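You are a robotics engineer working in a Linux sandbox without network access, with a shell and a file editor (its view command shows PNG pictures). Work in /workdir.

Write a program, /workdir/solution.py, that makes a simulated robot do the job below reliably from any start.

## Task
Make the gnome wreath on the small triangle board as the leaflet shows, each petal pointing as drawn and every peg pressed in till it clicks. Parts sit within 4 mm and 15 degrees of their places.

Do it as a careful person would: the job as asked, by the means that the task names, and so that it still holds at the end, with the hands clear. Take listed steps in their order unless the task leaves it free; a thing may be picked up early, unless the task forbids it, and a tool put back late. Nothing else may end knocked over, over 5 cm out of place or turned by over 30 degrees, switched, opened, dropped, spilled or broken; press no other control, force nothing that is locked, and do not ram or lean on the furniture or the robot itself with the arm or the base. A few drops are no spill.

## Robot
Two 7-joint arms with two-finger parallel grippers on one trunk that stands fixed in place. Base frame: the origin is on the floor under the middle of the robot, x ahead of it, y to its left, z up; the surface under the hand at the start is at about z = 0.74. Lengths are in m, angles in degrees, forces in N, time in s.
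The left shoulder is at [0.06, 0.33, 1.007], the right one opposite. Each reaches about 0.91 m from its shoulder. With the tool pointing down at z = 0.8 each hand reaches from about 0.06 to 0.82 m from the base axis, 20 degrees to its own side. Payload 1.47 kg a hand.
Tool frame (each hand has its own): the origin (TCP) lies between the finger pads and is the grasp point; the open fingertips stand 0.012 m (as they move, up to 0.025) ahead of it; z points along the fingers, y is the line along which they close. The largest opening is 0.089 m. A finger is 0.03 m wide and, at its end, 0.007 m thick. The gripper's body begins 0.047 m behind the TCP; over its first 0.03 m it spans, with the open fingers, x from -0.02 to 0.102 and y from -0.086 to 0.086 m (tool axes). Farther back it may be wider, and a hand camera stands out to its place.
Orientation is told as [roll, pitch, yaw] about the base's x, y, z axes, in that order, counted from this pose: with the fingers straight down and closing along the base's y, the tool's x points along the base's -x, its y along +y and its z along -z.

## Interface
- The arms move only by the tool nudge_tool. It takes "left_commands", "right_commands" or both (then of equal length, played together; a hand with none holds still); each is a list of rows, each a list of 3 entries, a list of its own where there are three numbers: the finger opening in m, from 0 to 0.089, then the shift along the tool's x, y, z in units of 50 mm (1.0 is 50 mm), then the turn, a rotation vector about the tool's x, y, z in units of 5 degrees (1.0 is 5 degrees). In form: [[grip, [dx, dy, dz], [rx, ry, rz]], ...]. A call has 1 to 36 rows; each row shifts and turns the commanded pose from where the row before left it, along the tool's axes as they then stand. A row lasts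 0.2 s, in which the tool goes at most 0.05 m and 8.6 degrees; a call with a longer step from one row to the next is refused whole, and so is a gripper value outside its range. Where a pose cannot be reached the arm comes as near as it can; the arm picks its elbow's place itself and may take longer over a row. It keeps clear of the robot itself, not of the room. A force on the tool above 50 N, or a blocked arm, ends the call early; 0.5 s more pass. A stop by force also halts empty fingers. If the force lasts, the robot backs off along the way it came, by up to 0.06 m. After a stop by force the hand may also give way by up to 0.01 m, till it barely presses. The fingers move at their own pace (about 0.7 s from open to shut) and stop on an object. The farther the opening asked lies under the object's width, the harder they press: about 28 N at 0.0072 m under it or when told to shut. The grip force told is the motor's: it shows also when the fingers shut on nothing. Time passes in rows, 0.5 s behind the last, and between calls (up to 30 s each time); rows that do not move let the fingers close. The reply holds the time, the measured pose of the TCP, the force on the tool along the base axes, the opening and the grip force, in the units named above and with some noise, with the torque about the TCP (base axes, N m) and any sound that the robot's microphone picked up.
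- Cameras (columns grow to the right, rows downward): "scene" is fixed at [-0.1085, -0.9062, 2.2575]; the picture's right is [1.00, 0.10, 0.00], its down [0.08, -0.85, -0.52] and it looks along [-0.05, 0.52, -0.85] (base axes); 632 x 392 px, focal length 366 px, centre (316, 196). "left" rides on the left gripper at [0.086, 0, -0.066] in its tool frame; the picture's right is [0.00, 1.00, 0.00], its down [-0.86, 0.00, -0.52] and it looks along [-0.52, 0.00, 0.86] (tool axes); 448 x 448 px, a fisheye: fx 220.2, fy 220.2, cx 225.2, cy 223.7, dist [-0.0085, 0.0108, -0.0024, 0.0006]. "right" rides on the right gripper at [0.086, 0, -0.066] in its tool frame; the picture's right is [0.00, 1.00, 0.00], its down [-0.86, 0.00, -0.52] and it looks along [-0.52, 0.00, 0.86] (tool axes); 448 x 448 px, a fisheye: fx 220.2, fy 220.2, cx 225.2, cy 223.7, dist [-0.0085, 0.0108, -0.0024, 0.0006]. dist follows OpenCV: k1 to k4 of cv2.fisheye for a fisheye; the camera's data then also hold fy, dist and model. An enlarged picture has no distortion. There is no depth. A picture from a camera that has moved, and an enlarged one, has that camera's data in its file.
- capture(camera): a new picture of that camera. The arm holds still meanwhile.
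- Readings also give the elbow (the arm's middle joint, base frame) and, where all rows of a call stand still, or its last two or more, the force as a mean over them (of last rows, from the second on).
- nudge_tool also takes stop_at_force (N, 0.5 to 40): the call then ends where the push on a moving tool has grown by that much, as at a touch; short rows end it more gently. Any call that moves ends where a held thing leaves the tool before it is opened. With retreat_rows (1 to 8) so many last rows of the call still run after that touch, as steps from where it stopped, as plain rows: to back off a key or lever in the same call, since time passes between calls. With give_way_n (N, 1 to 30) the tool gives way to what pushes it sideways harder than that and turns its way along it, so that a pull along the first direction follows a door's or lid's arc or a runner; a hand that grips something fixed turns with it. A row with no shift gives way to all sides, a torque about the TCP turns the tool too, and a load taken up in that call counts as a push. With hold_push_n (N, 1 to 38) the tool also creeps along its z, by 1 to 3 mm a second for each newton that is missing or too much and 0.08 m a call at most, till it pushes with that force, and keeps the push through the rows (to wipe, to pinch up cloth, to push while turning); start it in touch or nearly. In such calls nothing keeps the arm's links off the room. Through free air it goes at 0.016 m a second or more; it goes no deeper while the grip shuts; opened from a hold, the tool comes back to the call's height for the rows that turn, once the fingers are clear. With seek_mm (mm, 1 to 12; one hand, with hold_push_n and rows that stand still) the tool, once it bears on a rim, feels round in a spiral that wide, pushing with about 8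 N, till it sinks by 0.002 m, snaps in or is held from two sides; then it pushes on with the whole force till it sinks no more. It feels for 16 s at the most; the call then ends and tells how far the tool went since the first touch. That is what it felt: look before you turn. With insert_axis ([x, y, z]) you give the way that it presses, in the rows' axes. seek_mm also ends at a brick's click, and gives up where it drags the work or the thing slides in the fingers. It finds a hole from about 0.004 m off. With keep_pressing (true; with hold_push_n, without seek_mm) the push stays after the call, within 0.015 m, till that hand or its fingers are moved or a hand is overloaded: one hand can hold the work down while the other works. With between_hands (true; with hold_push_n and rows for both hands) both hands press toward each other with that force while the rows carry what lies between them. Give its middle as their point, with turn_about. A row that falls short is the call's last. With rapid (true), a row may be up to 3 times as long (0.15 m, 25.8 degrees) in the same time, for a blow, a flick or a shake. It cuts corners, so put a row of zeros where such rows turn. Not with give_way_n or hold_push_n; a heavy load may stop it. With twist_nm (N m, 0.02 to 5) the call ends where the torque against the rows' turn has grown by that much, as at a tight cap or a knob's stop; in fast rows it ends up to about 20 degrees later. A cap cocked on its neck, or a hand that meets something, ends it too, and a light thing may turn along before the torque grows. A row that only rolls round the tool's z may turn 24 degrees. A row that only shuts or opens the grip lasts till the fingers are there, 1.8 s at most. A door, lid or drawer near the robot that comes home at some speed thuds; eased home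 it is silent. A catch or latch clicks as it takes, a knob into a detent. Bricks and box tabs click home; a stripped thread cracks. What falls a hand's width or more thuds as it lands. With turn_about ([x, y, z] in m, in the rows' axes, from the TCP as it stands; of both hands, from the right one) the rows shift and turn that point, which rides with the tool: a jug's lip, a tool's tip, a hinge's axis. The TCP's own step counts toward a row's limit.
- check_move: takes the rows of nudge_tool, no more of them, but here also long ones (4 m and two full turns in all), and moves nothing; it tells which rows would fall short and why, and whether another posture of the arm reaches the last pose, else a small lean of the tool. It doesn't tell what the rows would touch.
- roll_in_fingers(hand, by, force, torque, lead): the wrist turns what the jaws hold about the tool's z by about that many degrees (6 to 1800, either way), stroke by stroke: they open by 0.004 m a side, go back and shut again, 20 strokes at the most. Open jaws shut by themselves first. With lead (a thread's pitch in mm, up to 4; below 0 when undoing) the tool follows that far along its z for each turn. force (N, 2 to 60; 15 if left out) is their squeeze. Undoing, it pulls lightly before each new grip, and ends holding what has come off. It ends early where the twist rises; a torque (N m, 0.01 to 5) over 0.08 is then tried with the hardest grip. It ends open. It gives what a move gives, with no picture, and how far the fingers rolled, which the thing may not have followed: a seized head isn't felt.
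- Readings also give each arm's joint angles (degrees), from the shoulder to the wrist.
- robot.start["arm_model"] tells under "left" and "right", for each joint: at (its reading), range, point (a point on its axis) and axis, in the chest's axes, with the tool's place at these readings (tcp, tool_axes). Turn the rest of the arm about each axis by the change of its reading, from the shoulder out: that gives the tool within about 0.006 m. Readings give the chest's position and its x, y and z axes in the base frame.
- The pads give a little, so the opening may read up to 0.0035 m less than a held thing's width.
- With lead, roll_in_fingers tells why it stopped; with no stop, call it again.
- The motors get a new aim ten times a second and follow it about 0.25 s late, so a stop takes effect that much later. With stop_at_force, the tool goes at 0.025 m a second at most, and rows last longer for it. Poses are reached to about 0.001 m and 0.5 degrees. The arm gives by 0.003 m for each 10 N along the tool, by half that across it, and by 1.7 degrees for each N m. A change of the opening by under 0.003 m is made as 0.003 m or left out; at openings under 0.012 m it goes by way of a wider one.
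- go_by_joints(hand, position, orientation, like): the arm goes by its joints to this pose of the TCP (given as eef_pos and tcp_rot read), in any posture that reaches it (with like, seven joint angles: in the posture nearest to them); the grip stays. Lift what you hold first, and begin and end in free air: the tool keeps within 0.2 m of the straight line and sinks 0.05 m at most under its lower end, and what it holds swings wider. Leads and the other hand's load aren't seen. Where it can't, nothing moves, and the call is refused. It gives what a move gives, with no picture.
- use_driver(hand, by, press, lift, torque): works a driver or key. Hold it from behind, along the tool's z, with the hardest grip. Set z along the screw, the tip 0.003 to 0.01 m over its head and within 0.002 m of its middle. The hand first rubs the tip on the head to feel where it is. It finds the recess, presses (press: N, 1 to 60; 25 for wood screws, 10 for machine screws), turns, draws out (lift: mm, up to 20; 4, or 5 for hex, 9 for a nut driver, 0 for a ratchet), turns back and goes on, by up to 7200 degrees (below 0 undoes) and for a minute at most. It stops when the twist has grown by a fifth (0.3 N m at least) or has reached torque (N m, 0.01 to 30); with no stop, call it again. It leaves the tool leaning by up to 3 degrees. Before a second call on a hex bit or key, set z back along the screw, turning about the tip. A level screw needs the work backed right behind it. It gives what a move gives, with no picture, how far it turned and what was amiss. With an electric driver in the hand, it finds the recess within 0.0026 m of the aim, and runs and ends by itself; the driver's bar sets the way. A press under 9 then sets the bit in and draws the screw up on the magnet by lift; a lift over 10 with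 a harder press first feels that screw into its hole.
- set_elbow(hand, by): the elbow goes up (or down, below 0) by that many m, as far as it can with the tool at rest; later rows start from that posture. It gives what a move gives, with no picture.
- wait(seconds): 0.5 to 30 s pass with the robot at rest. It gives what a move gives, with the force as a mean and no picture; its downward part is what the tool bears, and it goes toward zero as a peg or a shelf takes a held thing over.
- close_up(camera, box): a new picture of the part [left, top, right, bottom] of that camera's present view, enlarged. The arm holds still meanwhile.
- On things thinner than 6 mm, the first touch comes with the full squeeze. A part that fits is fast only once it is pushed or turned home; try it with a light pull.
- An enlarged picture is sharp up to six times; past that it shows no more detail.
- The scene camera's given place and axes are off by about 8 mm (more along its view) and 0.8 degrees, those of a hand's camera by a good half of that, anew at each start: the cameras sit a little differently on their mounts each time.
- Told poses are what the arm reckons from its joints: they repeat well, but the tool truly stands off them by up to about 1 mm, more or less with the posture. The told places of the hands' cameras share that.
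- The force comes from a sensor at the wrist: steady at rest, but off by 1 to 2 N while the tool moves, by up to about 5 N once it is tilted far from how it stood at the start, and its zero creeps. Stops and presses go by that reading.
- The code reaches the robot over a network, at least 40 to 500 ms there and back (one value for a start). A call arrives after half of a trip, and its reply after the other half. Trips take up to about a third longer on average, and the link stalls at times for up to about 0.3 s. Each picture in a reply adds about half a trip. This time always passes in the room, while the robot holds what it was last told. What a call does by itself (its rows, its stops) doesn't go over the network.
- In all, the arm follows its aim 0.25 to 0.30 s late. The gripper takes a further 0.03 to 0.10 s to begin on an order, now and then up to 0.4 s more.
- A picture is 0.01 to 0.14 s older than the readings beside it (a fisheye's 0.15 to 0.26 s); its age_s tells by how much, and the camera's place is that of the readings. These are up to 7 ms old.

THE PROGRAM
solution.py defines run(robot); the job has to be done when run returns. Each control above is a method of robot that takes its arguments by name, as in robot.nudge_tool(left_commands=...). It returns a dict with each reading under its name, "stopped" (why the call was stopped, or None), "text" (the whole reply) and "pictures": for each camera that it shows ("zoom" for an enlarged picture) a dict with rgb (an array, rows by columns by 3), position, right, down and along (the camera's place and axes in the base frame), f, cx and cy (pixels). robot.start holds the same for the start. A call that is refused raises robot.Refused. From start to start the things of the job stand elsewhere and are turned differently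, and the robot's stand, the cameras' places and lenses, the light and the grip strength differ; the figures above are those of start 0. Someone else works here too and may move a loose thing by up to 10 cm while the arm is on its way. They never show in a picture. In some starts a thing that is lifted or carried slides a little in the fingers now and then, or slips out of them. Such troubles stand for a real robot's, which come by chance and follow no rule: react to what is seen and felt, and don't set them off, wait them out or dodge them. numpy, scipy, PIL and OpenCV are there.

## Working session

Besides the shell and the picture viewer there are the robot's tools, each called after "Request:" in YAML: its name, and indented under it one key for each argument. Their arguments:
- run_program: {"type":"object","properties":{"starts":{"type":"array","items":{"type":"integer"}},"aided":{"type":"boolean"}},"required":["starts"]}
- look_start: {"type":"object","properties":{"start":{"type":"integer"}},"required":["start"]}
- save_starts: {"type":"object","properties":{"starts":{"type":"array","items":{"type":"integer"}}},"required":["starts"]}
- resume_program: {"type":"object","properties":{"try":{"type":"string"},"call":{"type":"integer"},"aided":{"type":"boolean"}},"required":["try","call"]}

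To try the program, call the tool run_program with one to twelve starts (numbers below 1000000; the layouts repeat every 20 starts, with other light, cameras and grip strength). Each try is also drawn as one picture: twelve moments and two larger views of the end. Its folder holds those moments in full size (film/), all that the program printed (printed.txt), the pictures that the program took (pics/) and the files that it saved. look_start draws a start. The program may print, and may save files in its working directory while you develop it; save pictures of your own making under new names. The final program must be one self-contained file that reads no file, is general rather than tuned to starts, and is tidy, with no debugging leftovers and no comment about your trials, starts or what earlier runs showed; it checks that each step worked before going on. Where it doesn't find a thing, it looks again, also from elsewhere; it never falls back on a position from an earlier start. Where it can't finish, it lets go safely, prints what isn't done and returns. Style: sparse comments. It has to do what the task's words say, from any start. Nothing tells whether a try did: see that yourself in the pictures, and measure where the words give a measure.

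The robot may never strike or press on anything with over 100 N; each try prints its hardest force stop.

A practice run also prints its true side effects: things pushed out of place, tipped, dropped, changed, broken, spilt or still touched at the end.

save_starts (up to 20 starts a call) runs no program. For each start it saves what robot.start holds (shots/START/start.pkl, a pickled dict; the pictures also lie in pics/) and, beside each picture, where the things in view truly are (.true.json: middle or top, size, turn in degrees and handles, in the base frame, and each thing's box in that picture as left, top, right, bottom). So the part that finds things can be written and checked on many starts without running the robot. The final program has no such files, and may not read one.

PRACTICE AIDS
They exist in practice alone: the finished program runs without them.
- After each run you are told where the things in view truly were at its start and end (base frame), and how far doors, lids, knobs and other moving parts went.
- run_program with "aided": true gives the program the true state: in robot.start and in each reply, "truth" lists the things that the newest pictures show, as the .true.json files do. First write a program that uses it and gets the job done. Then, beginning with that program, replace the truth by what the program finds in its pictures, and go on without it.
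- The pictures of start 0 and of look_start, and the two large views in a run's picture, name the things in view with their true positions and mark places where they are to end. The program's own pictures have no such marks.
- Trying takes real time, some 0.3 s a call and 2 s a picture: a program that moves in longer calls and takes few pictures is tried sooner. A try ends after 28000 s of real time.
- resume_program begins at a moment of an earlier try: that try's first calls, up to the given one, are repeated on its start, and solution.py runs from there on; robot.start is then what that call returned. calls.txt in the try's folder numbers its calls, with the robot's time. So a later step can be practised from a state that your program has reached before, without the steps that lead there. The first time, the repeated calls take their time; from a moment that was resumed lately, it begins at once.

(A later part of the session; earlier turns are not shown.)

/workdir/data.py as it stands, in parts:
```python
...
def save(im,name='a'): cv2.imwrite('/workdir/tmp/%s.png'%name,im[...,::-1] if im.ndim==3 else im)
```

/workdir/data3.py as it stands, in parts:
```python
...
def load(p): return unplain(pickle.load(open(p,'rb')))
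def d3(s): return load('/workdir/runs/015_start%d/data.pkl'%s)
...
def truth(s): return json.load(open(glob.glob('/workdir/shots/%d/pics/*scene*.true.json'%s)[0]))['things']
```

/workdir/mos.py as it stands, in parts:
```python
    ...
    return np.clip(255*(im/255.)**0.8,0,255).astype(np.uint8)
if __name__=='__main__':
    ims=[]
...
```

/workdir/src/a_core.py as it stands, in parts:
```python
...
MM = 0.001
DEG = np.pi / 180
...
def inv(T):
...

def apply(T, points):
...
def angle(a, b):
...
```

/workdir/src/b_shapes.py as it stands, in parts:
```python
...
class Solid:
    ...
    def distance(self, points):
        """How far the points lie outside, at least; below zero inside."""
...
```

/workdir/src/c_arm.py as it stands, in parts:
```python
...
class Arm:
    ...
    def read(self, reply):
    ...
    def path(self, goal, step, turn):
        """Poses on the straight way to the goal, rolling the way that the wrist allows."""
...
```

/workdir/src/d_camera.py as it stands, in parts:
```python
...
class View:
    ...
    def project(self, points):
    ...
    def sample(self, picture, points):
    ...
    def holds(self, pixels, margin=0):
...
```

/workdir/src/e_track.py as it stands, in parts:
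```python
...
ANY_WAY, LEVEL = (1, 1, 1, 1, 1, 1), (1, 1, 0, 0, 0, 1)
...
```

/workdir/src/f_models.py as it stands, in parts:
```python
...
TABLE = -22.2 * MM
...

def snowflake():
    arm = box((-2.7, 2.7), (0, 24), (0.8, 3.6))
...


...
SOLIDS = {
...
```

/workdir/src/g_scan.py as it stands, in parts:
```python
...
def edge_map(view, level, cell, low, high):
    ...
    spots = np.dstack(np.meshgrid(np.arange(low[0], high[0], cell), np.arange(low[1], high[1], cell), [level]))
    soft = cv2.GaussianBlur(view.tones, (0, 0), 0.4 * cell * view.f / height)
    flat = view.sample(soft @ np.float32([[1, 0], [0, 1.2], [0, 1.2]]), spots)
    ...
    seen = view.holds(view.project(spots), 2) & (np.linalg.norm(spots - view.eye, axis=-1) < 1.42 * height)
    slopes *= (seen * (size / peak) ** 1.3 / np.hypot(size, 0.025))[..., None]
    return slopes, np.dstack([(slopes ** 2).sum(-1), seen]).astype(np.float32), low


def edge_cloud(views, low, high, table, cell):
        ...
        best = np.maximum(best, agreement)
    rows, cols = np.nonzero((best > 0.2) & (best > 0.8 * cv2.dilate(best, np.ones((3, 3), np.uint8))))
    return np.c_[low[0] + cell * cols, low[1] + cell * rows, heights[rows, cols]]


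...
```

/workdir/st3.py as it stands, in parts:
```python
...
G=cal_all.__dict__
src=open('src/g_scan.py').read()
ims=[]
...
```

```bash
cd /workdir && python - <<'EOF'
p='src/g_scan.py';s=open(p).read()
s=s.replace('0.4 * cell * view.f','1.3 * cell * view.f').replace('** 1.3 / np.hypot(size, 0.025)','** 1.2 / np.hypot(size, 0.02)').replace('best > 0.2)','best > 0.17)').replace('best > 0.8 *','best > 0.87 *')
s+='''

def beside_colour(kind, cloud, views):
    """The cloud's points that most pictures show next to the part's colour."""
    votes, counts = np.zeros((2, len(cloud)))
    for view in views:
        size = 2 * int(2.5 * MM * view.f / (view.eye[2] - cloud[0, 2]) + 0.5) + 1
        mask = cv2.medianBlur(has_colour(kind, view.tones).astype(np.uint8), 3)
        seen = view.holds(view.project(cloud))
        if seen.any():
            votes[seen] += view.sample(cv2.dilate(mask, np.ones((size, size), np.uint8)), cloud[seen, None])[:, 0]
            counts[seen] += 1
    return cloud[votes > 0.6 * counts]


def from_above(views, point):
    return [view for view in views if angle(view.eye - point, Z) < 42 * DEG and view.holds(view.project(point), 10)]


def distinct(solid, poses, count):
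    chosen = []
    for T in poses:
        if len(chosen) < count and not any(alike(solid, T, other, 4 * MM) for other in chosen):
            chosen.append(T)
    return chosen
'''
open(p,'w').write(s)
EOF
cat > se1.py <<'EOF'
from data3 import *
import os
def holders(vs,B):
    out=[]
    for kind,S in HOLDERS:
        T0=B@S;solid=SOLIDS[kind];u=from_above(vs,apply(T0,solid.middle))
        f=track(solid,T0,u,[(RACKS,B)],(3,2,1.5),LEVEL);c=colour_share(kind,f.T,u,[(RACKS,B)])
        if f.score>.1 and c>(.4 if kind=='snowflake' else .7): out.append((kind,f.T))
    return out
def cloud(s):
    f='tmp/cl%d.npy'%s
    if not os.path.exists(f):
        d=d3(s);B=d['boards'][0];np.save(f,edge_cloud(d['survey'],B[:2,3]-[.22,.56],B[:2,3]+[.36,.56],B[2,3]+TABLE,.00125))
    return np.load(f)
if __name__=='__main__':
  for s in map(int,sys.argv[1:]):
    d=d3(s);vs=d['survey'];B=d['boards'][0];t=time.time();tab=B[2,3]+TABLE
    parts=holders(vs,B);P=cloud(s);P=P[P[:,2]>tab+2.5*MM]
    tr=np.array([t['centre'] for t in truth(s)])
    for solid,T,m in [(RACKS,B,2.5),(BOARD,B,2.5)]+[(SOLIDS[k],T,4) for k,T in parts]: P=P[solid.distance(apply(inv(T),P))>m*MM]
    for kind,solid in SOLIDS.items():
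        miss=sum(k==kind for k,_ in STEPS)-sum(k==kind for k,_ in parts)
        if not miss: continue
        cs=clumps(beside_colour(kind,P,vs),7*MM,40);print(s,kind,miss,[len(c) for c in cs],'%.1f'%(time.time()-t))
        for c in cs:
            Ts=distinct(solid,guesses(solid,c,tab,300),6);res=[]
            for T in Ts:
                p=apply(T,solid.middle);u=from_above(vs,p)
                scr=[(RACKS,B)]+[(SOLIDS[k],U) for k,U in parts if np.linalg.norm(U[:3,3]-p)<.15]
                f=track(solid,T,u,scr);res.append((f.score,colour_share(kind,f.T,u,scr),len(u),np.linalg.norm(tr-apply(f.T,solid.middle),axis=1).min()/MM))
            if max(res)[0]>.12: print('   ',len(c),np.round(c.mean(0)-B[:3,3],2),' '.join('%.2f/%.2f/%d/%.0f'%r for r in res))
EOF
python se1.py 15 4 & python se1.py 9 1 > tmp/o2; wait; cat tmp/o2
```

```text
15 white petal 6 [828, 266, 265, 263, 256, 251, 241, 231, 219, 188, 165, 156, 153, 141, 134, 133, 128, 121, 115, 108, 106, 97, 82, 80, 71, 65, 58, 57, 57, 46, 46, 45, 44, 44, 43, 43] 9.8
    828 [ 0.23 -0.03 -0.01] 0.26/0.96/6/285 0.22/0.93/5/313 0.21/0.87/5/294 0.25/1.00/5/163 0.14/1.00/6/312 0.30/0.78/5/284
    266 [ 0.15 -0.52 -0.02] 0.10/0.30/6/132 0.17/0.18/4/152 0.11/0.31/4/125 0.11/0.18/6/132 0.09/0.23/5/126 0.10/0.15/7/134
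    265 [-0.04  0.52 -0.01] 0.28/0.78/3/157 0.28/0.78/3/158 0.28/0.79/3/157 0.16/0.79/3/134 0.15/0.79/3/137 0.27/0.80/3/156
    263 [0.24 0.01 0.02] 0.25/0.68/5/288 0.25/0.76/5/280 0.24/0.67/5/277 0.22/0.71/5/284 0.23/0.72/5/285 0.21/0.67/5/290
    256 [0.05 0.52 0.02] 0.06/0.71/4/143 0.10/0.94/4/145 0.13/0.78/4/155 0.15/0.88/4/146 0.13/0.85/4/149 0.20/0.60/4/146
    251 [ 0.18 -0.34  0.01] 0.58/0.96/6/4 0.25/0.92/6/31 0.29/0.88/6/20 0.19/0.79/6/12 0.44/0.94/6/4 0.29/0.92/6/6
    241 [ 0.06 -0.33  0.01] 0.58/0.72/7/3 0.36/0.54/6/21 0.38/0.56/7/19 0.22/0.14/8/34 0.32/0.62/8/15 0.31/0.61/8/15
    231 [ 0.01  0.54 -0.  ] 0.14/0.76/4/166 0.14/0.85/3/182 0.19/0.64/4/148 0.14/0.73/4/151 0.15/0.52/3/169 0.24/0.37/4/146
    219 [ 0.06 -0.22  0.01] 0.43/0.52/7/27 0.43/0.75/8/7 0.64/0.79/8/2 0.25/0.36/7/28 0.45/0.71/8/18 0.44/0.67/8/17
    188 [-0.08 -0.19  0.02] 0.62/0.67/4/1 0.35/0.58/3/17 0.32/0.45/5/30 0.62/0.66/4/1 0.22/0.34/3/28 0.19/0.29/3/29
    165 [ 0.26 -0.19  0.02] 0.15/0.92/3/164 0.14/0.97/3/158 0.14/0.93/3/161 0.17/0.91/3/166 0.19/0.88/3/170 0.17/0.98/3/155
    156 [-0.   -0.25  0.02] 0.72/0.97/7/3 0.63/0.93/6/19 0.72/0.97/7/3 0.62/0.96/7/2 0.57/0.92/6/19 0.25/0.75/7/7
    141 [-0.17  0.16 -0.02] 0.23/0.28/5/188 0.18/0.91/5/258 0.18/0.91/5/258 0.23/0.30/6/276 0.23/0.20/5/260 0.21/0.88/5/252
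    134 [-0.2  -0.12 -0.02] 0.23/0.59/5/127 0.17/0.94/6/165 0.24/0.54/5/139 0.25/0.60/5/146 0.20/0.88/5/138 0.20/0.66/6/194
    133 [-0.11 -0.45 -0.02] 0.16/0.13/5/69 0.13/0.08/5/70 0.13/0.10/5/76 0.15/0.14/5/72 0.11/0.24/5/84 0.12/0.98/5/98
    128 [-0.2   0.14 -0.02] 0.16/0.87/5/237 0.22/0.92/5/215 0.15/0.94/5/234 0.21/0.91/5/220 0.18/0.95/6/212 0.17/0.94/5/225
    121 [-0.17 -0.38  0.01] 0.26/0.87/4/23 0.16/0.50/4/33 0.31/0.85/4/14 0.46/0.94/4/17 0.61/0.98/5/2 0.26/0.92/4/24
    115 [ 0.11  0.46 -0.01] 0.21/0.96/8/75 0.24/0.98/8/72 0.24/0.98/8/85 0.21/0.96/8/76 0.24/0.98/8/85 0.21/0.96/8/85
    108 [0.13 0.55 0.01] 0.15/0.97/4/159 0.06/0.96/5/140 0.08/0.97/5/145 0.17/0.97/4/164 0.06/0.96/5/145 0.11/0.96/4/168
    106 [0.24 0.09 0.01] 0.13/0.71/4/329 0.14/0.68/4/329 0.13/0.64/4/322 0.15/0.66/4/328 0.15/0.74/4/328 0.11/0.73/4/326
    97 [ 0.06 -0.45 -0.02] 0.18/0.26/8/67 0.16/0.57/8/82 0.19/0.90/7/74 0.17/0.28/8/74 0.09/0.72/8/76 0.14/0.55/8/72
    82 [-0.17  0.01 -0.02] 0.22/0.25/7/240 0.13/0.77/7/228 0.12/0.78/7/224 0.17/0.31/7/252 0.25/0.26/7/235 0.14/0.74/6/240
    80 [-0.2  -0.4  -0.02] 0.21/0.82/5/35 0.18/0.84/4/41 0.15/0.68/4/45 0.19/0.89/4/28 0.19/0.82/4/33 0.14/0.31/4/45
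    71 [ 0.26 -0.07  0.03] 0.16/0.77/3/241 0.13/0.77/3/241 0.11/0.82/4/243 0.05/0.87/3/229 0.07/0.84/3/239 0.23/0.81/3/251
    65 [-0.18 -0.37 -0.01] 0.21/0.88/5/3 0.22/0.71/4/13 0.63/0.98/4/2 0.11/0.88/5/17 0.21/0.74/4/20 0.28/0.93/4/18
    58 [-0.2  -0.28  0.03] 0.13/0.50/4/61 0.21/0.60/4/54 0.14/0.66/4/56 0.24/0.49/4/80 0.21/0.45/4/84 0.20/0.66/4/64
    57 [ 0.16  0.51 -0.01] 0.11/0.98/5/119 0.14/0.96/5/113 0.10/0.97/5/108 0.06/0.96/5/125 0.13/0.93/5/99 0.03/0.95/5/124
    46 [0.05 0.54 0.  ] 0.14/0.59/4/145 0.17/0.68/4/142 0.11/0.62/4/146 0.12/0.81/4/178 0.08/0.75/4/164 0.16/0.57/4/161
    46 [ 0.    0.5  -0.01] 0.20/0.87/4/144 0.17/0.84/4/125 0.23/0.75/4/133 0.21/0.87/4/128 0.18/0.91/4/141 0.17/0.81/4/128
    45 [0.05 0.48 0.01] 0.12/0.70/5/100 0.04/0.88/4/118 0.18/0.99/4/125 0.05/0.92/4/118 0.04/0.88/4/118 0.06/0.91/4/117
    44 [ 0.26 -0.26 -0.01] 0.08/1.00/5/108 0.14/1.00/4/128 0.07/1.00/5/103 0.07/1.00/5/100 0.07/1.00/4/107 0.07/1.00/5/102
    44 [-0.2   0.43 -0.02] 0.17/0.23/4/113 0.15/0.13/3/110 0.18/0.26/4/94 0.15/0.89/4/91 0.19/0.23/4/101 0.16/0.13/3/108
    43 [0.01 0.51 0.  ] 0.09/0.79/4/153 0.07/0.84/4/159 0.14/0.75/4/148 0.09/0.85/4/117 0.11/0.78/4/156 0.04/0.95/5/122
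    43 [-0.01 -0.31  0.03] 0.38/0.68/5/37 0.42/0.77/5/32 0.35/0.65/4/40 0.31/0.58/5/44 0.27/0.52/6/32 0.37/0.71/5/38
15 red petal 1 [305, 166, 145, 95, 71, 56, 55, 44, 43, 41] 19.5
    305 [ 0.14 -0.53 -0.02] 0.11/0.78/6/137 0.10/0.66/5/127 0.12/0.73/6/131 0.12/0.77/4/143 0.06/0.05/4/139 0.13/0.75/6/130
    166 [0.14 0.4  0.01] 0.63/0.77/6/1 0.63/0.77/6/1 0.49/0.78/6/19 0.46/0.76/6/19 0.63/0.77/6/1 0.47/0.78/6/19
    145 [-0.03  0.52 -0.01] 0.13/0.16/4/148 0.12/0.11/4/140 0.12/0.15/4/152 0.11/0.12/4/150 0.13/0.14/3/167 0.17/0.20/4/153
    95 [0.02 0.53 0.02] 0.16/0.11/4/137 0.20/0.16/4/146 0.15/0.21/4/146 0.12/0.09/4/138 0.26/0.18/4/142 0.18/0.09/4/139
    71 [ 0.12  0.42 -0.  ] 0.11/0.09/6/41 0.32/0.63/6/5 0.12/0.09/6/27 0.14/0.18/6/20 0.20/0.51/6/27 0.12/0.34/7/31
    56 [ 0.19 -0.54 -0.  ] 0.13/0.72/3/163 0.13/0.92/3/162 0.18/0.86/3/155 0.17/0.98/3/165 0.10/0.69/3/157 0.20/0.98/3/157
    55 [-0.02  0.52 -0.  ] 0.21/0.15/4/139 0.14/0.12/3/154 0.21/0.19/3/168 0.21/0.12/4/135 0.20/0.14/4/145 0.18/0.15/5/151
    44 [ 0.18 -0.54  0.01] 0.08/0.98/3/158 0.15/0.98/3/156 0.16/0.95/4/148 0.15/0.86/3/151 0.18/0.87/3/153 0.20/0.92/3/159
    43 [ 0.21 -0.54 -0.  ] 0.23/0.89/3/166 0.14/0.46/4/189 0.16/0.58/3/174 0.25/0.92/3/164 0.17/0.90/3/169 0.19/0.93/3/163
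    41 [ 0.14 -0.52  0.03] 0.11/0.92/4/144 0.19/0.70/4/110 0.11/0.88/3/141 0.09/0.92/4/131 0.12/0.96/4/145 0.13/0.92/4/146
4 white petal 2 [564, 497, 312, 182, 167, 140, 138, 127, 126, 122, 121, 117, 109, 88, 83, 81, 79, 74, 72, 71, 69, 69, 69, 60, 60, 57, 56, 49, 49, 47, 47, 45, 43, 43, 42, 42, 40] 9.0
    564 [ 0.25 -0.05 -0.01] 0.26/0.87/4/311 0.25/0.94/6/256 0.22/0.99/5/236 0.23/0.99/5/234 0.26/0.94/5/268 0.23/0.94/5/257
    497 [0.04 0.53 0.01] 0.21/0.38/3/166 0.18/0.66/4/145 0.20/0.45/4/154 0.15/0.61/4/150 0.15/0.61/4/149 0.24/0.45/4/168
    312 [-0.17  0.22 -0.02] 0.24/0.23/6/88 0.14/0.80/6/68 0.16/0.77/6/310 0.16/0.80/6/64 0.26/0.22/6/77 0.16/0.77/6/306
    182 [0.23 0.23 0.  ] 0.16/0.97/4/172 0.17/0.98/5/172 0.11/0.97/4/183 0.09/1.00/4/184 0.09/1.00/4/184 0.09/0.95/4/179
    167 [ 0.22 -0.4   0.01] 0.41/0.99/5/19 0.41/1.00/6/6 0.59/1.00/7/2 0.60/1.00/7/2 0.16/1.00/6/24 0.20/1.00/5/28
    140 [0.27 0.04 0.02] 0.17/0.66/3/305 0.11/0.66/4/305 0.10/0.68/3/305 0.07/0.65/4/306 0.08/0.63/4/305 0.18/0.64/3/306
    138 [ 0.09  0.47 -0.  ] 0.20/0.96/7/104 0.22/0.98/7/100 0.21/0.97/7/109 0.20/0.93/6/97 0.24/0.93/6/96 0.20/0.92/6/108
    127 [-0.2   0.19 -0.02] 0.20/0.94/7/194 0.17/0.94/6/233 0.18/0.94/6/230 0.24/0.81/5/245 0.17/0.84/6/246 0.25/0.68/6/250
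    126 [ 0.19  0.28 -0.01] 0.14/0.41/5/124 0.14/0.42/5/128 0.17/0.34/7/130 0.15/0.37/7/125 0.14/0.42/5/126 0.14/0.39/6/131
    122 [-0.03  0.52 -0.01] 0.16/0.80/4/147 0.12/0.65/3/138 0.11/0.66/4/144 0.10/0.65/3/143 0.15/0.67/4/147 0.12/0.67/4/143
    121 [ 0.27 -0.19  0.02] 0.13/0.98/3/98 0.15/0.98/3/100 0.15/0.98/3/109 0.17/0.95/3/107 0.17/0.94/3/90 0.19/0.92/3/106
    117 [-0.05  0.52 -0.01] 0.28/0.76/3/156 0.24/0.75/3/162 0.22/0.82/3/128 0.16/0.80/3/136 0.28/0.75/3/156 0.17/0.77/3/138
    109 [0.13 0.55 0.01] 0.10/0.96/4/168 0.11/0.97/4/164 0.13/0.97/4/163 0.16/0.96/4/153 0.09/0.96/6/150 0.06/0.94/6/155
    88 [0.26 0.09 0.01] 0.15/0.71/3/322 0.15/0.61/3/328 0.20/0.60/3/328 0.13/0.61/3/320 0.16/0.64/3/313 0.13/0.68/3/318
    83 [0.11 0.54 0.02] 0.10/0.94/5/147 0.10/0.94/6/150 0.09/0.84/6/133 0.12/0.95/6/150 0.09/0.95/6/153 0.07/0.96/6/153
    81 [ 0.27 -0.07  0.02] 0.20/0.98/3/183 0.20/0.95/3/193 0.21/0.86/3/185 0.22/1.00/3/176 0.17/1.00/4/191 0.27/0.87/3/186
    79 [ 0.17 -0.4  -0.02] 0.15/0.83/8/50 0.12/0.24/8/41 0.12/0.24/8/41 0.15/0.92/8/39 0.13/0.93/8/32 0.12/0.17/7/53
    74 [ 0.19 -0.23 -0.01] 0.64/1.00/4/3 0.59/1.00/6/19 0.39/1.00/4/6 0.16/1.00/3/9 0.17/0.87/3/11 0.16/0.99/3/6
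    72 [ 0.3  -0.26 -0.01] 0.09/1.00/2/107 0.09/1.00/2/116 0.07/1.00/3/116 0.06/1.00/2/131 0.04/1.00/3/106 0.12/1.00/2/105
    71 [-0.2   0.01 -0.02] 0.28/0.69/4/304 0.29/0.70/4/309 0.24/0.93/4/321 0.22/0.94/4/334 0.22/0.96/4/309 0.21/0.96/4/311
    69 [ 0.27 -0.15  0.02] 0.18/0.74/3/131 0.17/0.77/3/132 0.16/0.73/3/133 0.10/0.82/3/135 0.18/0.63/3/131 0.14/0.78/3/134
    69 [-0.22  0.11  0.01] 0.23/0.85/4/283 0.25/0.83/4/279 0.29/0.97/2/284 0.22/0.91/3/285 0.29/0.75/6/279 0.29/0.77/4/286
    60 [ 0.19 -0.27 -0.01] 0.21/0.91/4/3 0.62/0.99/4/1 0.21/0.90/4/6 0.20/0.93/4/7 0.20/0.90/4/2 0.25/1.00/5/7
    57 [ 0.22 -0.4  -0.01] 0.16/0.99/6/13 0.17/1.00/5/23 0.21/1.00/6/9 0.18/1.00/6/19 0.23/1.00/6/7 0.13/0.99/6/10
    56 [ 0.16  0.5  -0.01] 0.12/0.96/3/107 0.07/0.92/6/98 0.12/0.95/3/109 0.11/0.95/5/101 0.10/0.97/6/99 0.11/0.92/3/109
    49 [0.21 0.44 0.  ] 0.10/0.79/7/27 0.10/0.81/4/56 0.11/0.73/4/55 0.11/0.86/6/34 0.10/0.69/5/44 0.14/0.62/5/42
    49 [0.01 0.51 0.  ] 0.06/0.87/5/114 0.13/0.67/4/137 0.10/0.76/4/150 0.12/0.79/4/148 0.12/0.79/4/151 0.09/0.84/5/111
    47 [ 0.21 -0.36 -0.01] 0.13/1.00/5/51 0.08/1.00/7/23 0.11/1.00/5/54 0.11/1.00/7/44 0.06/0.87/8/27 0.07/1.00/5/41
    47 [ 0.21  0.4  -0.01] 0.46/0.12/8/4 0.42/0.12/8/15 0.38/0.11/8/16 0.32/0.16/8/6 0.38/0.12/8/6 0.32/0.14/8/9
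    45 [ 0.25  0.14 -0.01] 0.16/0.98/3/271 0.17/0.98/5/268 0.18/0.99/5/260 0.21/0.94/4/270 0.14/0.99/4/266 0.20/0.88/3/278
    43 [ 0.    0.5  -0.01] 0.07/0.81/5/106 0.09/0.76/4/131 0.12/0.79/5/107 0.21/0.76/4/144 0.11/0.79/5/106 0.25/0.74/5/133
    43 [0.05 0.53 0.01] 0.11/0.65/3/177 0.10/0.71/3/178 0.20/0.66/3/179 0.13/0.70/4/165 0.16/0.69/3/180 0.14/0.63/4/157
    42 [ 0.03 -0.45 -0.02] 0.18/0.16/6/51 0.16/0.32/5/62 0.19/0.29/6/51 0.17/0.80/5/77 0.14/0.95/5/62 0.13/0.74/4/72
    42 [-0.02 -0.45 -0.02] 0.17/0.80/5/57 0.15/0.80/5/57 0.12/0.84/5/73 0.17/0.28/5/48 0.18/0.89/5/55 0.16/0.93/4/62
    40 [-0.17 -0.02 -0.02] 0.22/0.35/5/290 0.17/0.85/4/296 0.24/0.35/8/280 0.26/0.30/7/286 0.19/0.81/7/292 0.21/0.37/5/286
4 red petal 1 [164, 129, 128, 115, 81, 80, 72, 58, 56, 50] 18.3
    164 [ 0.18 -0.54  0.  ] 0.15/0.86/3/137 0.18/0.94/3/155 0.16/0.93/3/152 0.13/0.92/3/149 0.16/0.89/3/139 0.17/0.96/3/150
    129 [ 0.1  -0.53 -0.02] 0.14/0.60/5/145 0.07/0.34/6/124 0.06/0.33/6/128 0.05/0.31/6/122 0.04/0.06/6/114 0.13/0.57/6/136
    128 [-0.03  0.52 -0.01] 0.11/0.13/4/141 0.12/0.12/4/149 0.12/0.13/4/142 0.24/0.19/3/152 0.10/0.12/4/146 0.08/0.15/3/147
    115 [ 0.2   0.4  -0.01] 0.59/0.74/8/2 0.59/0.74/8/2 0.57/0.78/8/18 0.45/0.73/8/6 0.39/0.75/8/17 0.21/0.65/8/14
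    80 [0.02 0.52 0.02] 0.16/0.12/4/163 0.19/0.07/4/136 0.16/0.07/4/136 0.18/0.13/2/171 0.34/0.22/3/149 0.20/0.09/4/138
    58 [ 0.17 -0.55  0.05] 0.16/1.00/3/158 0.10/1.00/3/158 0.13/0.91/3/167 0.17/0.96/3/155 0.18/1.00/3/157 0.15/0.99/3/153
    56 [-0.01  0.52 -0.  ] 0.20/0.11/3/160 0.21/0.13/4/136 0.19/0.18/3/148 0.20/0.24/3/162 0.21/0.15/4/138 0.09/0.16/4/128
4 nose 1 [300, 281, 147, 129, 128, 88, 71, 50, 43] 20.7
    300 [0.01 0.53 0.01] 0.16/0.14/4/140 0.09/0.16/4/153 0.06/0.17/4/156 0.10/0.16/4/152 0.08/0.12/4/157 0.10/0.16/4/158
    281 [-0.08  0.14  0.02] 0.50/0.98/8/229 0.50/0.98/7/231 0.49/0.98/8/227 0.51/0.97/7/229 0.50/0.98/8/231 0.46/0.96/8/233
    147 [ 0.1  -0.53 -0.02] 0.05/0.10/5/139 0.04/0.07/4/144 0.06/0.11/5/137 0.04/0.09/4/147 0.05/0.10/4/148 0.15/0.06/3/173
    129 [0.27 0.05 0.02] 0.16/0.35/4/305 0.23/0.16/3/305 0.16/0.29/4/307 0.14/0.09/5/300 0.19/0.42/4/307 0.17/0.39/3/311
    128 [-0.03  0.52 -0.01] 0.19/0.24/3/146 0.20/0.24/3/146 0.21/0.22/3/138 0.20/0.22/3/150 0.20/0.25/3/145 0.22/0.23/3/140
    88 [0.26 0.09 0.01] 0.22/0.29/3/321 0.19/0.33/3/322 0.13/0.26/3/322 0.17/0.29/3/314 0.19/0.35/3/324 0.16/0.37/3/322
    71 [ 0.21  0.4  -0.01] 0.27/0.03/8/16 0.26/0.03/8/19 0.27/0.02/8/12 0.29/0.05/8/11 0.21/0.03/8/17 0.21/0.07/8/13
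    50 [ 0.18 -0.51 -0.02] 0.14/0.08/4/128 0.16/0.11/3/125 0.14/0.09/4/130 0.15/0.09/3/126 0.15/0.11/3/124 0.15/0.09/3/128
    43 [0.05 0.53 0.01] 0.13/0.16/4/179 0.10/0.08/4/147 0.09/0.16/4/179 0.07/0.06/4/147 0.09/0.09/4/148 0.10/0.11/3/182
4 pompom 1 [564, 497, 312, 182, 167, 140, 138, 127, 126, 122, 121, 117, 109, 88, 83, 81, 79, 74, 72, 71, 69, 69, 69, 60, 60, 57, 56, 49, 49, 47, 47, 45, 43, 43, 42, 42, 40] 22.7
    564 [ 0.25 -0.05 -0.01] 0.09/1.00/6/266 0.15/0.98/4/274 0.20/0.90/5/267 0.12/0.85/4/292 0.13/0.82/4/290 0.09/1.00/5/267
    497 [0.04 0.53 0.01] 0.07/0.70/4/158 0.07/0.67/4/153 0.10/0.74/4/152 0.10/0.68/4/158 0.15/0.68/4/146 0.11/0.67/4/152
    312 [-0.17  0.22 -0.02] 0.11/0.87/6/131 0.12/0.09/6/130 0.14/0.06/6/59 0.15/0.85/6/80 0.09/0.10/7/140 0.15/0.12/6/206
    182 [0.23 0.23 0.  ] 0.43/1.00/4/187 0.30/1.00/4/180 0.29/1.00/4/183 0.30/1.00/4/181 0.30/1.00/5/176 0.30/1.00/4/182
    167 [ 0.22 -0.4   0.01] 0.15/1.00/5/26 0.13/1.00/4/29 0.13/1.00/4/29 0.11/1.00/6/17 0.15/1.00/5/24 0.18/1.00/5/23
    140 [0.27 0.04 0.02] 0.12/0.56/3/301 0.16/0.46/4/304 0.19/0.62/3/303 0.22/0.70/3/298 0.24/0.96/2/304 0.13/0.50/3/312
    127 [-0.2   0.19 -0.02] 0.17/0.84/6/254 0.21/0.77/6/246 0.22/0.79/6/263 0.24/0.78/6/257 0.16/0.83/6/260 0.17/0.80/6/259
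    126 [ 0.19  0.28 -0.01] 0.35/0.29/5/129 0.33/0.31/5/125 0.35/0.29/5/126 0.37/0.28/5/131 0.36/0.28/5/129 0.35/0.33/5/130
    122 [-0.03  0.52 -0.01] 0.20/0.49/4/147 0.18/0.47/3/148 0.19/0.56/4/139 0.23/0.52/3/148 0.07/0.44/3/154 0.16/0.50/3/149
    121 [ 0.27 -0.19  0.02] 0.20/0.95/3/100 0.15/0.95/3/110 0.11/0.92/3/88 0.18/0.97/3/92 0.19/0.96/3/121 0.20/1.00/3/119
    117 [-0.05  0.52 -0.01] 0.11/0.70/3/137 0.12/0.75/3/134 0.17/0.74/3/122 0.07/0.99/3/160 0.12/0.71/3/146 0.11/0.71/3/128
    109 [0.13 0.55 0.01] 0.07/0.96/5/160 0.06/0.94/5/157 0.04/0.94/5/145 0.09/0.93/4/153 0.13/0.93/6/137 0.07/0.93/4/161
    88 [0.26 0.09 0.01] 0.15/0.60/3/320 0.17/0.67/3/325 0.14/0.58/3/321 0.14/0.65/3/323 0.17/0.59/3/320 0.25/0.77/3/331
    81 [ 0.27 -0.07  0.02] 0.06/0.80/3/195 0.11/1.00/4/179 0.16/0.93/3/177 0.19/0.93/3/179 0.17/0.93/3/185 0.17/0.84/3/192
    79 [ 0.17 -0.4  -0.02] 0.09/0.97/8/32 0.15/0.02/8/58 0.08/0.95/8/41 0.10/0.96/8/44 0.06/0.94/8/34 0.14/0.02/8/62
    74 [ 0.19 -0.23 -0.01] 0.15/1.00/6/18 0.16/1.00/5/16 0.13/1.00/5/12 0.14/1.00/6/22 0.12/1.00/5/20 0.08/1.00/4/36
    71 [-0.2   0.01 -0.02] 0.17/0.77/4/346 0.17/0.83/4/293 0.17/0.83/4/288 0.17/0.81/4/319 0.17/0.80/4/301 0.22/0.75/4/338
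    69 [ 0.12 -0.51 -0.02] 0.13/0.00/6/133 0.13/0.01/6/133 0.12/0.78/7/105 0.12/0.03/6/119 0.11/0.86/6/110 0.13/0.02/6/137
    69 [ 0.27 -0.15  0.02] 0.13/0.71/3/123 0.19/0.73/3/135 0.10/0.74/3/121 0.15/0.78/3/121 0.12/0.97/3/117 0.13/0.71/3/131
    69 [-0.22  0.11  0.01] 0.19/0.99/3/300 0.16/0.82/6/278 0.19/0.94/3/295 0.16/0.83/4/283 0.19/0.98/2/289 0.21/0.97/3/293
    60 [ 0.19 -0.27 -0.01] 0.16/1.00/4/20 0.17/0.99/4/20 0.16/0.99/5/19 0.16/1.00/4/19 0.15/0.99/4/6 0.16/1.00/4/7
    57 [ 0.22 -0.4  -0.01] 0.09/1.00/8/13 0.17/1.00/6/25 0.07/1.00/8/16 0.07/1.00/8/16 0.08/1.00/8/12 0.13/1.00/6/26
    56 [ 0.16  0.5  -0.01] 0.13/0.89/7/103 0.18/0.93/6/120 0.13/0.95/4/112 0.10/0.90/6/103 0.08/1.00/6/93 0.09/0.99/5/94
    49 [0.21 0.44 0.  ] 0.12/0.83/5/47 0.12/0.89/5/49 0.13/0.88/5/47 0.11/0.96/5/54 0.11/0.50/7/26 0.11/0.51/6/32
    47 [ 0.21 -0.36 -0.01] 0.11/1.00/7/35 0.15/1.00/7/24 0.10/1.00/8/34 0.10/1.00/7/31 0.10/1.00/7/29 0.10/1.00/7/27
    47 [ 0.21  0.4  -0.01] 0.23/0.01/8/14 0.27/0.01/8/11 0.16/0.90/7/35 0.22/0.06/8/15 0.17/0.90/7/35 0.15/0.91/8/39
    45 [ 0.25  0.14 -0.01] 0.07/1.00/5/259 0.10/0.99/3/266 0.14/0.99/3/272 0.06/1.00/5/268 0.06/1.00/6/268 0.14/0.98/3/273
    43 [ 0.    0.5  -0.01] 0.09/0.99/5/114 0.17/0.87/5/139 0.11/0.97/5/125 0.12/0.93/5/127 0.08/0.94/5/114 0.20/0.87/5/136
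    42 [ 0.03 -0.45 -0.02] 0.19/0.19/6/50 0.08/0.40/6/53 0.17/0.13/6/48 0.20/0.23/6/50 0.20/0.13/6/46 0.19/0.17/6/51
    42 [-0.02 -0.45 -0.02] 0.10/0.37/5/56 0.08/0.98/5/78 0.14/0.33/5/57 0.11/0.64/5/65 0.11/0.38/5/50 0.12/0.98/5/79
    40 [-0.17 -0.02 -0.02] 0.12/0.10/7/282 0.13/0.11/7/286 0.10/0.14/7/292 0.14/0.86/4/287 0.13/0.88/4/297 0.12/0.11/8/278
4 snowflake 1 [182] 31.3
    182 [ 0.19  0.28 -0.01] 0.55/0.68/5/127 0.54/0.65/5/128 0.20/0.38/5/128 0.18/0.35/5/128 0.21/0.60/5/128 0.55/0.69/5/127
9 white petal 2 [575, 492, 226, 224, 215, 205, 172, 121, 112, 108, 100, 95, 89, 84, 83, 79, 75, 69, 61, 60, 60, 57, 51, 51, 50, 50, 49, 46, 45, 45, 44, 43, 43, 43, 42, 41, 41] 9.1
    575 [ 0.23 -0.08 -0.01] 0.24/0.94/5/280 0.25/0.96/5/287 0.19/0.97/8/342 0.22/0.75/5/285 0.20/0.98/6/347 0.16/0.96/5/340
    492 [0.04 0.53 0.01] 0.25/0.43/4/158 0.25/0.47/4/157 0.21/0.41/4/143 0.13/0.56/4/142 0.17/0.44/4/146 0.24/0.45/4/158
    224 [-0.17  0.11 -0.02] 0.22/0.23/6/279 0.15/0.75/6/267 0.11/0.71/6/267 0.18/0.79/4/242 0.21/0.29/6/261 0.12/0.71/6/273
    215 [ 0.24 -0.02  0.02] 0.22/0.61/4/297 0.24/0.65/5/286 0.21/0.77/5/285 0.25/0.68/5/289 0.22/0.63/4/291 0.25/0.66/5/290
    205 [ 0.09 -0.45 -0.02] 0.15/0.89/7/81 0.13/0.28/7/88 0.14/0.97/6/89 0.14/0.92/6/87 0.15/0.92/6/89 0.16/0.96/6/81
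    172 [-0.09 -0.19  0.02] 0.16/0.20/4/20 0.60/0.73/4/1 0.15/0.21/4/20 0.18/0.18/5/18 0.18/0.20/5/7 0.14/0.31/5/11
    121 [0.22 0.05 0.01] 0.09/0.74/5/358 0.10/0.74/5/358 0.09/0.75/5/352 0.15/0.71/5/348 0.24/0.62/5/357 0.07/0.74/5/352
    112 [ 0.15 -0.51 -0.02] 0.10/0.39/5/108 0.15/0.07/4/125 0.09/0.16/4/126 0.08/0.54/5/109 0.12/0.67/4/112 0.16/0.03/4/129
    108 [-0.2  -0.34 -0.02] 0.18/0.93/4/84 0.18/0.92/5/111 0.24/0.63/5/76 0.18/0.91/4/84 0.13/0.88/5/112 0.16/0.92/6/96
    100 [0.13 0.54 0.01] 0.13/0.96/4/145 0.12/0.96/4/148 0.08/0.97/4/152 0.08/0.96/4/149 0.13/0.96/4/145 0.08/0.95/6/130
    95 [ 0.1   0.46 -0.01] 0.24/0.98/7/56 0.21/0.96/7/57 0.24/0.98/7/57 0.24/0.97/7/68 0.24/0.97/7/69 0.21/0.95/7/63
    89 [0.11 0.54 0.02] 0.07/0.97/4/146 0.09/0.91/4/132 0.09/0.93/6/127 0.13/0.93/5/132 0.11/0.93/6/130 0.06/0.92/6/126
    84 [-0.03  0.53 -0.01] 0.13/0.51/4/134 0.15/0.53/4/142 0.15/0.52/4/141 0.14/0.61/3/134 0.13/0.65/3/128 0.18/0.56/4/124
    83 [-0.04 -0.21 -0.  ] 0.16/0.19/6/34 0.12/0.19/6/35 0.14/0.19/6/31 0.13/0.25/6/34 0.12/0.18/5/27 0.12/0.21/7/52
    79 [ 0.23 -0.54 -0.02] 0.11/0.33/4/154 0.10/0.82/4/126 0.12/0.21/4/138 0.07/0.70/5/159 0.14/0.26/4/148 0.14/0.30/4/142
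    75 [-0.09  0.44 -0.02] 0.21/0.25/5/46 0.14/0.76/6/36 0.19/0.26/5/37 0.15/0.80/7/44 0.17/0.87/5/41 0.17/0.84/5/22
    69 [ 0.28 -0.24  0.01] 0.13/0.97/2/166 0.17/0.95/3/141 0.22/0.89/2/164 0.11/0.97/2/163 0.13/0.96/2/167 0.14/0.97/2/152
    61 [ 0.16  0.51 -0.01] 0.08/0.96/6/97 0.07/0.96/6/110 0.14/0.92/6/88 0.13/0.93/5/84 0.07/0.96/6/103 0.09/0.94/6/114
    60 [ 0.2  -0.39 -0.02] 0.53/0.99/6/1 0.24/0.92/7/8 0.50/1.00/7/1 0.60/0.99/6/3 0.22/0.83/7/11 0.44/0.99/8/18
    57 [-0.2   0.25 -0.02] 0.25/0.74/4/195 0.23/0.69/4/184 0.19/0.95/4/187 0.24/0.86/4/183 0.18/0.93/4/189 0.19/0.92/4/198
    51 [0.05 0.54 0.01] 0.12/0.79/3/152 0.14/0.72/4/142 0.10/0.74/4/148 0.17/0.75/3/164 0.15/0.81/3/160 0.08/0.78/4/130
    50 [-0.01  0.44 -0.02] 0.23/0.20/6/79 0.16/0.87/6/69 0.23/0.25/7/65 0.19/0.18/6/73 0.22/0.22/7/65 0.16/0.86/4/68
    46 [ 0.26 -0.15  0.01] 0.22/0.99/3/192 0.18/0.98/3/204 0.19/0.87/2/216 0.22/0.98/3/199 0.17/0.99/3/201 0.16/1.00/3/192
    45 [-0.01 -0.46 -0.02] 0.13/0.34/5/59 0.10/0.59/5/46 0.15/0.28/5/49 0.14/0.16/5/47 0.14/0.77/5/69 0.15/0.90/5/58
    45 [-0.03  0.5  -0.01] 0.17/0.84/3/94 0.11/0.64/3/98 0.07/0.77/3/89 0.06/0.79/4/117 0.07/0.76/3/85 0.08/0.82/3/109
    44 [-0.22  0.34  0.01] 0.27/0.85/2/145 0.32/0.71/3/131 0.30/0.67/3/134 0.24/0.71/2/146 0.30/0.71/4/122 0.28/0.85/3/140
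    43 [0.01 0.51 0.  ] 0.12/0.77/4/135 0.07/0.71/4/151 0.07/0.67/4/149 0.14/0.72/4/149 0.14/0.78/4/139 0.17/0.67/4/124
    42 [ 0.07 -0.55 -0.02] 0.12/0.41/3/152 0.11/0.19/3/158 0.15/0.71/3/140 0.10/0.82/3/153 0.14/0.15/3/164 0.11/0.18/3/146
    41 [-0.2   0.48 -0.02] 0.24/0.48/3/108 0.14/0.85/3/117 0.25/0.47/3/107 0.23/0.43/3/112 0.18/0.85/3/113 0.22/0.90/3/106
    41 [ 0.28 -0.2   0.03] 0.12/0.75/3/186 0.20/0.66/3/186 0.21/0.57/3/163 0.19/0.72/3/182 0.22/0.74/3/183 0.16/0.77/3/181
9 red petal 2 [210, 209, 139, 105, 104, 104, 86, 75, 62, 59, 58, 48] 18.7
    210 [ 0.18 -0.52 -0.02] 0.17/0.71/4/127 0.11/0.52/4/119 0.05/0.19/4/115 0.09/0.77/4/127 0.12/0.53/5/119 0.12/0.57/4/123
    209 [0.13 0.42 0.01] 0.41/0.68/5/27 0.42/0.70/5/24 0.44/0.75/7/18 0.43/0.73/6/17 0.53/0.80/8/17 0.42/0.72/6/21
    139 [-0.03  0.52 -0.01] 0.09/0.12/3/115 0.13/0.16/3/115 0.10/0.12/3/94 0.15/0.13/3/115 0.10/0.13/3/116 0.16/0.17/4/137
    105 [-0.14  0.43  0.01] 0.26/0.45/4/29 0.16/0.44/4/29 0.20/0.41/4/34 0.13/0.49/3/30 0.22/0.41/4/33 0.10/0.41/4/30
    104 [0.06 0.41 0.02] 0.26/0.58/5/10 0.30/0.41/6/14 0.37/0.76/5/18 0.21/0.49/5/15 0.19/0.36/5/23 0.16/0.23/7/36
    104 [0.06 0.36 0.04] 0.41/0.64/6/37 0.41/0.65/6/33 0.36/0.60/6/35 0.43/0.69/6/31 0.38/0.60/6/38 0.39/0.66/6/29
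    86 [0.02 0.52 0.02] 0.23/0.20/4/139 0.21/0.07/4/131 0.20/0.20/2/162 0.18/0.10/4/131 0.14/0.15/4/134 0.20/0.10/4/129
    75 [ 0.08 -0.55 -0.02] 0.13/0.55/3/150 0.08/0.27/3/153 0.12/0.62/4/157 0.11/0.53/3/158 0.10/0.27/3/138 0.07/0.01/3/140
    62 [ 0.15 -0.53  0.03] 0.12/0.94/4/154 0.09/0.91/4/146 0.17/0.86/4/120 0.09/0.86/4/147 0.09/0.85/4/148 0.10/0.89/4/130
    59 [-0.02  0.52 -0.  ] 0.19/0.16/3/136 0.15/0.12/4/130 0.19/0.18/3/134 0.21/0.12/5/128 0.19/0.15/5/133 0.15/0.10/3/126
    58 [-0.11  0.41  0.  ] 0.16/0.40/6/30 0.28/0.51/6/4 0.18/0.04/5/38 0.21/0.41/6/14 0.19/0.06/6/38 0.19/0.11/6/37
    48 [-0.11  0.42  0.  ] 0.21/0.35/5/10 0.23/0.21/4/16 0.22/0.22/5/19 0.22/0.53/6/19 0.13/0.11/4/17 0.48/0.67/5/12
1 white petal 1 [719, 647, 382, 370, 202, 176, 169, 151, 146, 142, 139, 122, 102, 100, 80, 77, 76, 76, 74, 69, 67, 64, 62, 57, 51, 50, 48, 47, 46, 43, 43] 9.7
    719 [ 0.25  0.01 -0.01] 0.18/0.78/5/358 0.18/0.77/5/361 0.25/0.80/4/357 0.20/0.92/5/332 0.21/0.81/5/355 0.24/0.54/3/364
    382 [0.18 0.29 0.01] 0.20/0.94/7/131 0.19/0.96/7/93 0.17/1.00/6/97 0.18/1.00/5/98 0.16/1.00/6/95 0.17/1.00/7/93
    370 [0.01 0.52 0.01] 0.24/0.57/5/152 0.25/0.81/5/147 0.17/0.63/5/142 0.13/0.48/5/145 0.17/0.60/5/161 0.14/0.60/5/147
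    202 [ 0.18 -0.52 -0.02] 0.08/0.25/5/118 0.10/0.43/3/164 0.09/0.14/3/168 0.13/0.23/3/173 0.09/0.20/4/139 0.10/0.19/6/118
    176 [ 0.23 -0.17  0.02] 0.16/0.88/4/160 0.22/0.69/4/177 0.20/0.77/4/167 0.21/0.65/4/176 0.24/0.66/4/170 0.25/0.67/4/168
    169 [-0.17  0.07 -0.02] 0.21/0.25/5/308 0.26/0.24/5/271 0.10/0.77/6/330 0.10/0.77/5/338 0.12/0.75/6/324 0.19/0.32/4/320
    151 [-0.03  0.52 -0.01] 0.08/0.75/4/165 0.08/0.75/4/162 0.09/0.83/6/137 0.11/0.64/4/142 0.07/0.71/4/154 0.15/0.72/5/148
    146 [ 0.25 -0.08  0.02] 0.18/0.98/5/242 0.21/0.83/4/254 0.08/0.97/5/249 0.11/0.95/4/249 0.22/0.84/5/262 0.15/0.95/4/242
    142 [ 0.2  -0.32 -0.01] 0.47/0.98/6/19 0.40/0.95/6/17 0.55/0.99/6/2 0.29/0.90/6/3 0.12/0.97/5/16 0.38/1.00/6/19
    139 [ 0.15 -0.43 -0.02] 0.08/0.39/6/63 0.14/0.15/5/58 0.06/0.69/5/63 0.16/0.90/5/63 0.09/0.77/6/63 0.13/0.08/6/57
    122 [-0.05  0.51 -0.01] 0.25/0.80/4/154 0.27/0.79/4/156 0.23/0.79/4/159 0.21/0.81/5/125 0.24/0.82/4/156 0.20/0.80/6/126
    100 [ 0.1   0.46 -0.01] 0.25/0.97/6/95 0.23/0.97/6/108 0.25/0.98/6/108 0.25/0.97/6/94 0.20/0.95/6/94 0.23/0.96/7/108
    80 [ 0.2  -0.35 -0.02] 0.43/0.98/6/19 0.50/0.99/7/1 0.20/0.97/6/18 0.26/0.96/6/16 0.37/0.98/7/3 0.18/1.00/6/19
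    76 [ 0.16  0.51 -0.01] 0.03/0.96/4/138 0.06/0.95/3/158 0.08/0.96/5/150 0.14/0.96/5/144 0.14/0.93/5/146 0.11/0.94/5/141
    76 [ 0.17 -0.1  -0.02] 0.16/0.86/8/228 0.15/0.21/8/220 0.15/0.86/8/231 0.19/0.14/8/226 0.14/0.79/8/236 0.14/0.85/8/233
    67 [0.11 0.51 0.03] 0.11/0.91/6/117 0.06/0.99/4/130 0.08/0.95/4/133 0.08/0.99/4/131 0.07/0.99/4/132 0.15/0.94/4/153
    64 [ 0.17  0.31 -0.01] 0.14/0.44/5/94 0.14/0.34/7/70 0.16/0.35/6/76 0.18/0.79/5/98 0.21/0.91/5/84 0.18/0.25/5/81
    57 [-0.2  -0.08 -0.02] 0.15/0.64/4/225 0.16/0.93/3/239 0.14/0.66/3/232 0.15/0.93/4/231 0.13/0.61/3/234 0.13/0.63/3/238
    51 [0.05 0.48 0.01] 0.05/0.85/6/118 0.14/0.67/6/94 0.23/0.89/5/127 0.19/0.95/6/122 0.12/0.92/6/122 0.12/0.63/7/93
    50 [ 0.22 -0.24 -0.01] 0.09/0.96/6/74 0.10/0.98/4/95 0.08/0.97/4/104 0.13/1.00/4/102 0.09/0.99/5/90 0.10/1.00/4/92
    48 [ 0.07  0.44 -0.02] 0.14/0.79/8/72 0.13/0.77/7/88 0.18/0.25/7/80 0.17/0.86/7/69 0.17/0.24/7/71 0.16/0.18/7/64
    47 [0.01 0.51 0.  ] 0.07/0.74/5/152 0.07/0.76/5/125 0.13/0.76/5/156 0.07/0.87/7/122 0.11/0.76/6/119 0.11/0.79/5/122
    46 [-0.19  0.12  0.02] 0.12/0.83/3/250 0.12/0.68/4/265 0.09/0.43/4/255 0.09/0.72/2/254 0.06/0.79/4/262 0.13/0.92/4/264
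    43 [ 0.17 -0.19 -0.02] 0.10/0.09/6/143 0.15/0.86/5/143 0.14/0.10/6/150 0.12/0.94/5/140 0.12/0.09/6/148 0.15/0.10/5/147
    43 [ 0.07 -0.55 -0.02] 0.13/0.80/5/148 0.10/0.17/4/154 0.15/0.00/4/161 0.16/0.00/4/164 0.15/0.19/5/153 0.16/0.03/4/157
1 brim 1 [719, 647, 382, 370, 202, 176, 169, 151, 146, 142, 139, 122, 102, 100, 80, 77, 76, 76, 74, 69, 67, 64, 62, 57, 51, 50, 48, 47, 46, 43, 43] 18.3
    719 [ 0.25  0.01 -0.01] 0.39/0.94/5/250 0.38/0.90/4/321 0.35/0.83/3/325 0.21/0.97/8/190 0.34/0.79/3/357 0.38/0.93/5/243
    382 [0.18 0.29 0.01] 0.43/0.97/5/114 0.35/0.82/7/128 0.43/0.94/5/101 0.41/0.95/5/90 0.33/0.98/5/98 0.34/0.99/5/107
    176 [ 0.23 -0.17  0.02] 0.21/0.96/3/171 0.21/0.92/4/161 0.19/0.92/4/153 0.13/0.94/3/166 0.09/0.96/4/158 0.27/0.97/3/173
    169 [-0.17  0.07 -0.02] 0.20/0.16/4/315 0.28/0.05/5/330 0.32/0.86/5/309 0.25/0.87/5/342 0.33/0.05/5/279 0.33/0.05/5/330
    151 [-0.03  0.52 -0.01] 0.09/0.81/4/144 0.13/0.83/5/141 0.09/0.76/5/131 0.04/0.83/5/134 0.08/0.83/5/134 0.07/0.76/4/139
    146 [ 0.25 -0.08  0.02] 0.18/0.90/3/260 0.17/0.89/4/247 0.20/0.90/3/253 0.20/0.96/5/265 0.17/0.89/4/247 0.22/0.89/3/252
    142 [ 0.2  -0.32 -0.01] 0.17/0.85/6/18 0.16/0.89/7/6 0.18/0.87/6/14 0.11/0.74/6/17 0.13/0.81/6/12 0.16/0.86/7/14
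    139 [ 0.15 -0.43 -0.02] 0.21/0.42/7/54 0.30/0.36/8/46 0.22/0.42/7/51 0.22/0.42/5/55 0.30/0.44/6/54 0.20/0.40/6/56
    122 [-0.05  0.51 -0.01] 0.13/0.80/5/141 0.13/0.83/4/140 0.12/0.80/5/136 0.12/0.80/5/134 0.12/0.81/5/142 0.12/0.83/4/146
    100 [ 0.1   0.46 -0.01] 0.13/0.89/6/103 0.13/0.92/6/105 0.12/0.90/7/104 0.12/0.89/4/101 0.11/0.65/7/76 0.12/0.87/5/102
    80 [ 0.2  -0.35 -0.02] 0.08/0.73/7/17 0.06/0.72/7/38 0.09/0.77/7/16 0.10/0.95/5/21 0.16/0.79/7/10 0.08/0.78/7/19
    77 [0.07 0.52 0.03] 0.09/0.95/5/135 0.11/0.94/6/134 0.12/0.92/5/135 0.10/0.95/6/137 0.09/0.93/5/136 0.09/0.94/6/133
    76 [ 0.16  0.51 -0.01] 0.13/0.86/5/152 0.13/0.85/5/153 0.16/0.91/3/161 0.05/0.91/6/150 0.13/0.90/4/160 0.13/0.86/4/153
    76 [ 0.17 -0.1  -0.02] 0.27/0.90/8/229 0.22/0.05/9/210 0.31/0.92/8/233 0.23/0.02/10/231 0.24/0.04/8/217 0.24/0.03/9/219
    74 [0.12 0.52 0.02] 0.09/0.91/6/139 0.07/0.86/6/134 0.10/0.97/4/161 0.13/0.91/4/136 0.10/0.93/4/146 0.11/0.90/4/138
    64 [ 0.17  0.31 -0.01] 0.26/0.30/8/78 0.25/0.32/8/72 0.39/0.98/5/100 0.60/1.00/5/101 0.41/0.99/5/98 0.27/0.13/7/82
    62 [-0.08  0.03  0.05] 0.06/0.42/6/325 0.09/0.49/6/320 0.19/0.81/6/324 0.22/0.79/6/325 0.14/0.10/6/330 0.18/0.82/6/319
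    57 [-0.2  -0.08 -0.02] 0.44/0.94/5/225 0.32/0.60/3/248 0.30/0.59/3/250 0.44/0.89/5/246 0.43/0.92/6/234 0.50/0.88/4/233
    51 [0.05 0.48 0.01] 0.13/0.67/6/101 0.12/0.70/7/92 0.11/0.82/6/126 0.15/0.80/6/122 0.12/0.81/6/122 0.11/0.80/6/118
    50 [ 0.22 -0.24 -0.01] 0.06/0.93/4/100 0.14/0.98/7/77 0.06/0.88/4/106 0.09/0.80/7/71 0.08/0.83/4/73 0.05/0.92/4/102
    48 [ 0.07  0.44 -0.02] 0.21/0.86/10/100 0.21/0.90/9/93 0.36/0.20/9/74 0.25/0.89/7/90 0.29/0.94/8/91 0.36/0.06/8/52
    46 [-0.19  0.12  0.02] 0.08/0.49/3/259 0.10/0.53/2/253 0.08/0.48/3/259 0.16/0.50/2/248 0.10/0.44/2/243 0.10/0.41/2/243
    43 [ 0.17 -0.19 -0.02] 0.37/0.97/5/151 0.28/0.03/9/138 0.23/0.03/10/145 0.25/0.03/8/133 0.28/0.01/6/140 0.38/0.95/5/146
1 nose 1 [296, 248, 202, 151, 124, 43, 43] 30.1
    296 [0.02 0.53 0.01] 0.16/0.15/5/147 0.15/0.15/5/149 0.15/0.17/5/150 0.14/0.17/5/150 0.13/0.14/5/151 0.19/0.19/5/150
    248 [-0.07  0.21  0.02] 0.48/0.94/6/156 0.51/0.96/8/162 0.53/0.95/6/158 0.52/0.95/6/158 0.51/0.95/6/160 0.50/0.95/7/159
    202 [ 0.18 -0.52 -0.02] 0.23/0.05/3/178 0.24/0.05/3/174 0.23/0.05/3/178 0.22/0.06/3/178 0.21/0.05/3/177 0.24/0.04/3/176
    151 [-0.03  0.52 -0.01] 0.18/0.19/4/146 0.19/0.23/5/150 0.14/0.15/4/143 0.19/0.20/5/147 0.18/0.19/4/140 0.19/0.18/4/139
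    124 [0.28 0.05 0.02] 0.15/0.39/3/360 0.16/0.40/3/364 0.14/0.35/3/363 0.14/0.37/3/358 0.16/0.36/3/365 0.18/0.37/3/363
    43 [ 0.07 -0.55 -0.02] 0.20/0.06/4/170 0.19/0.04/4/168 0.19/0.05/4/170 0.18/0.06/4/173 0.19/0.04/4/172 0.20/0.05/4/176
    43 [ 0.26 -0.07  0.03] 0.15/0.02/5/269 0.07/0.08/4/269 0.13/0.07/3/265 0.04/0.10/3/271 0.10/0.07/3/272 0.11/0.04/5/271
```

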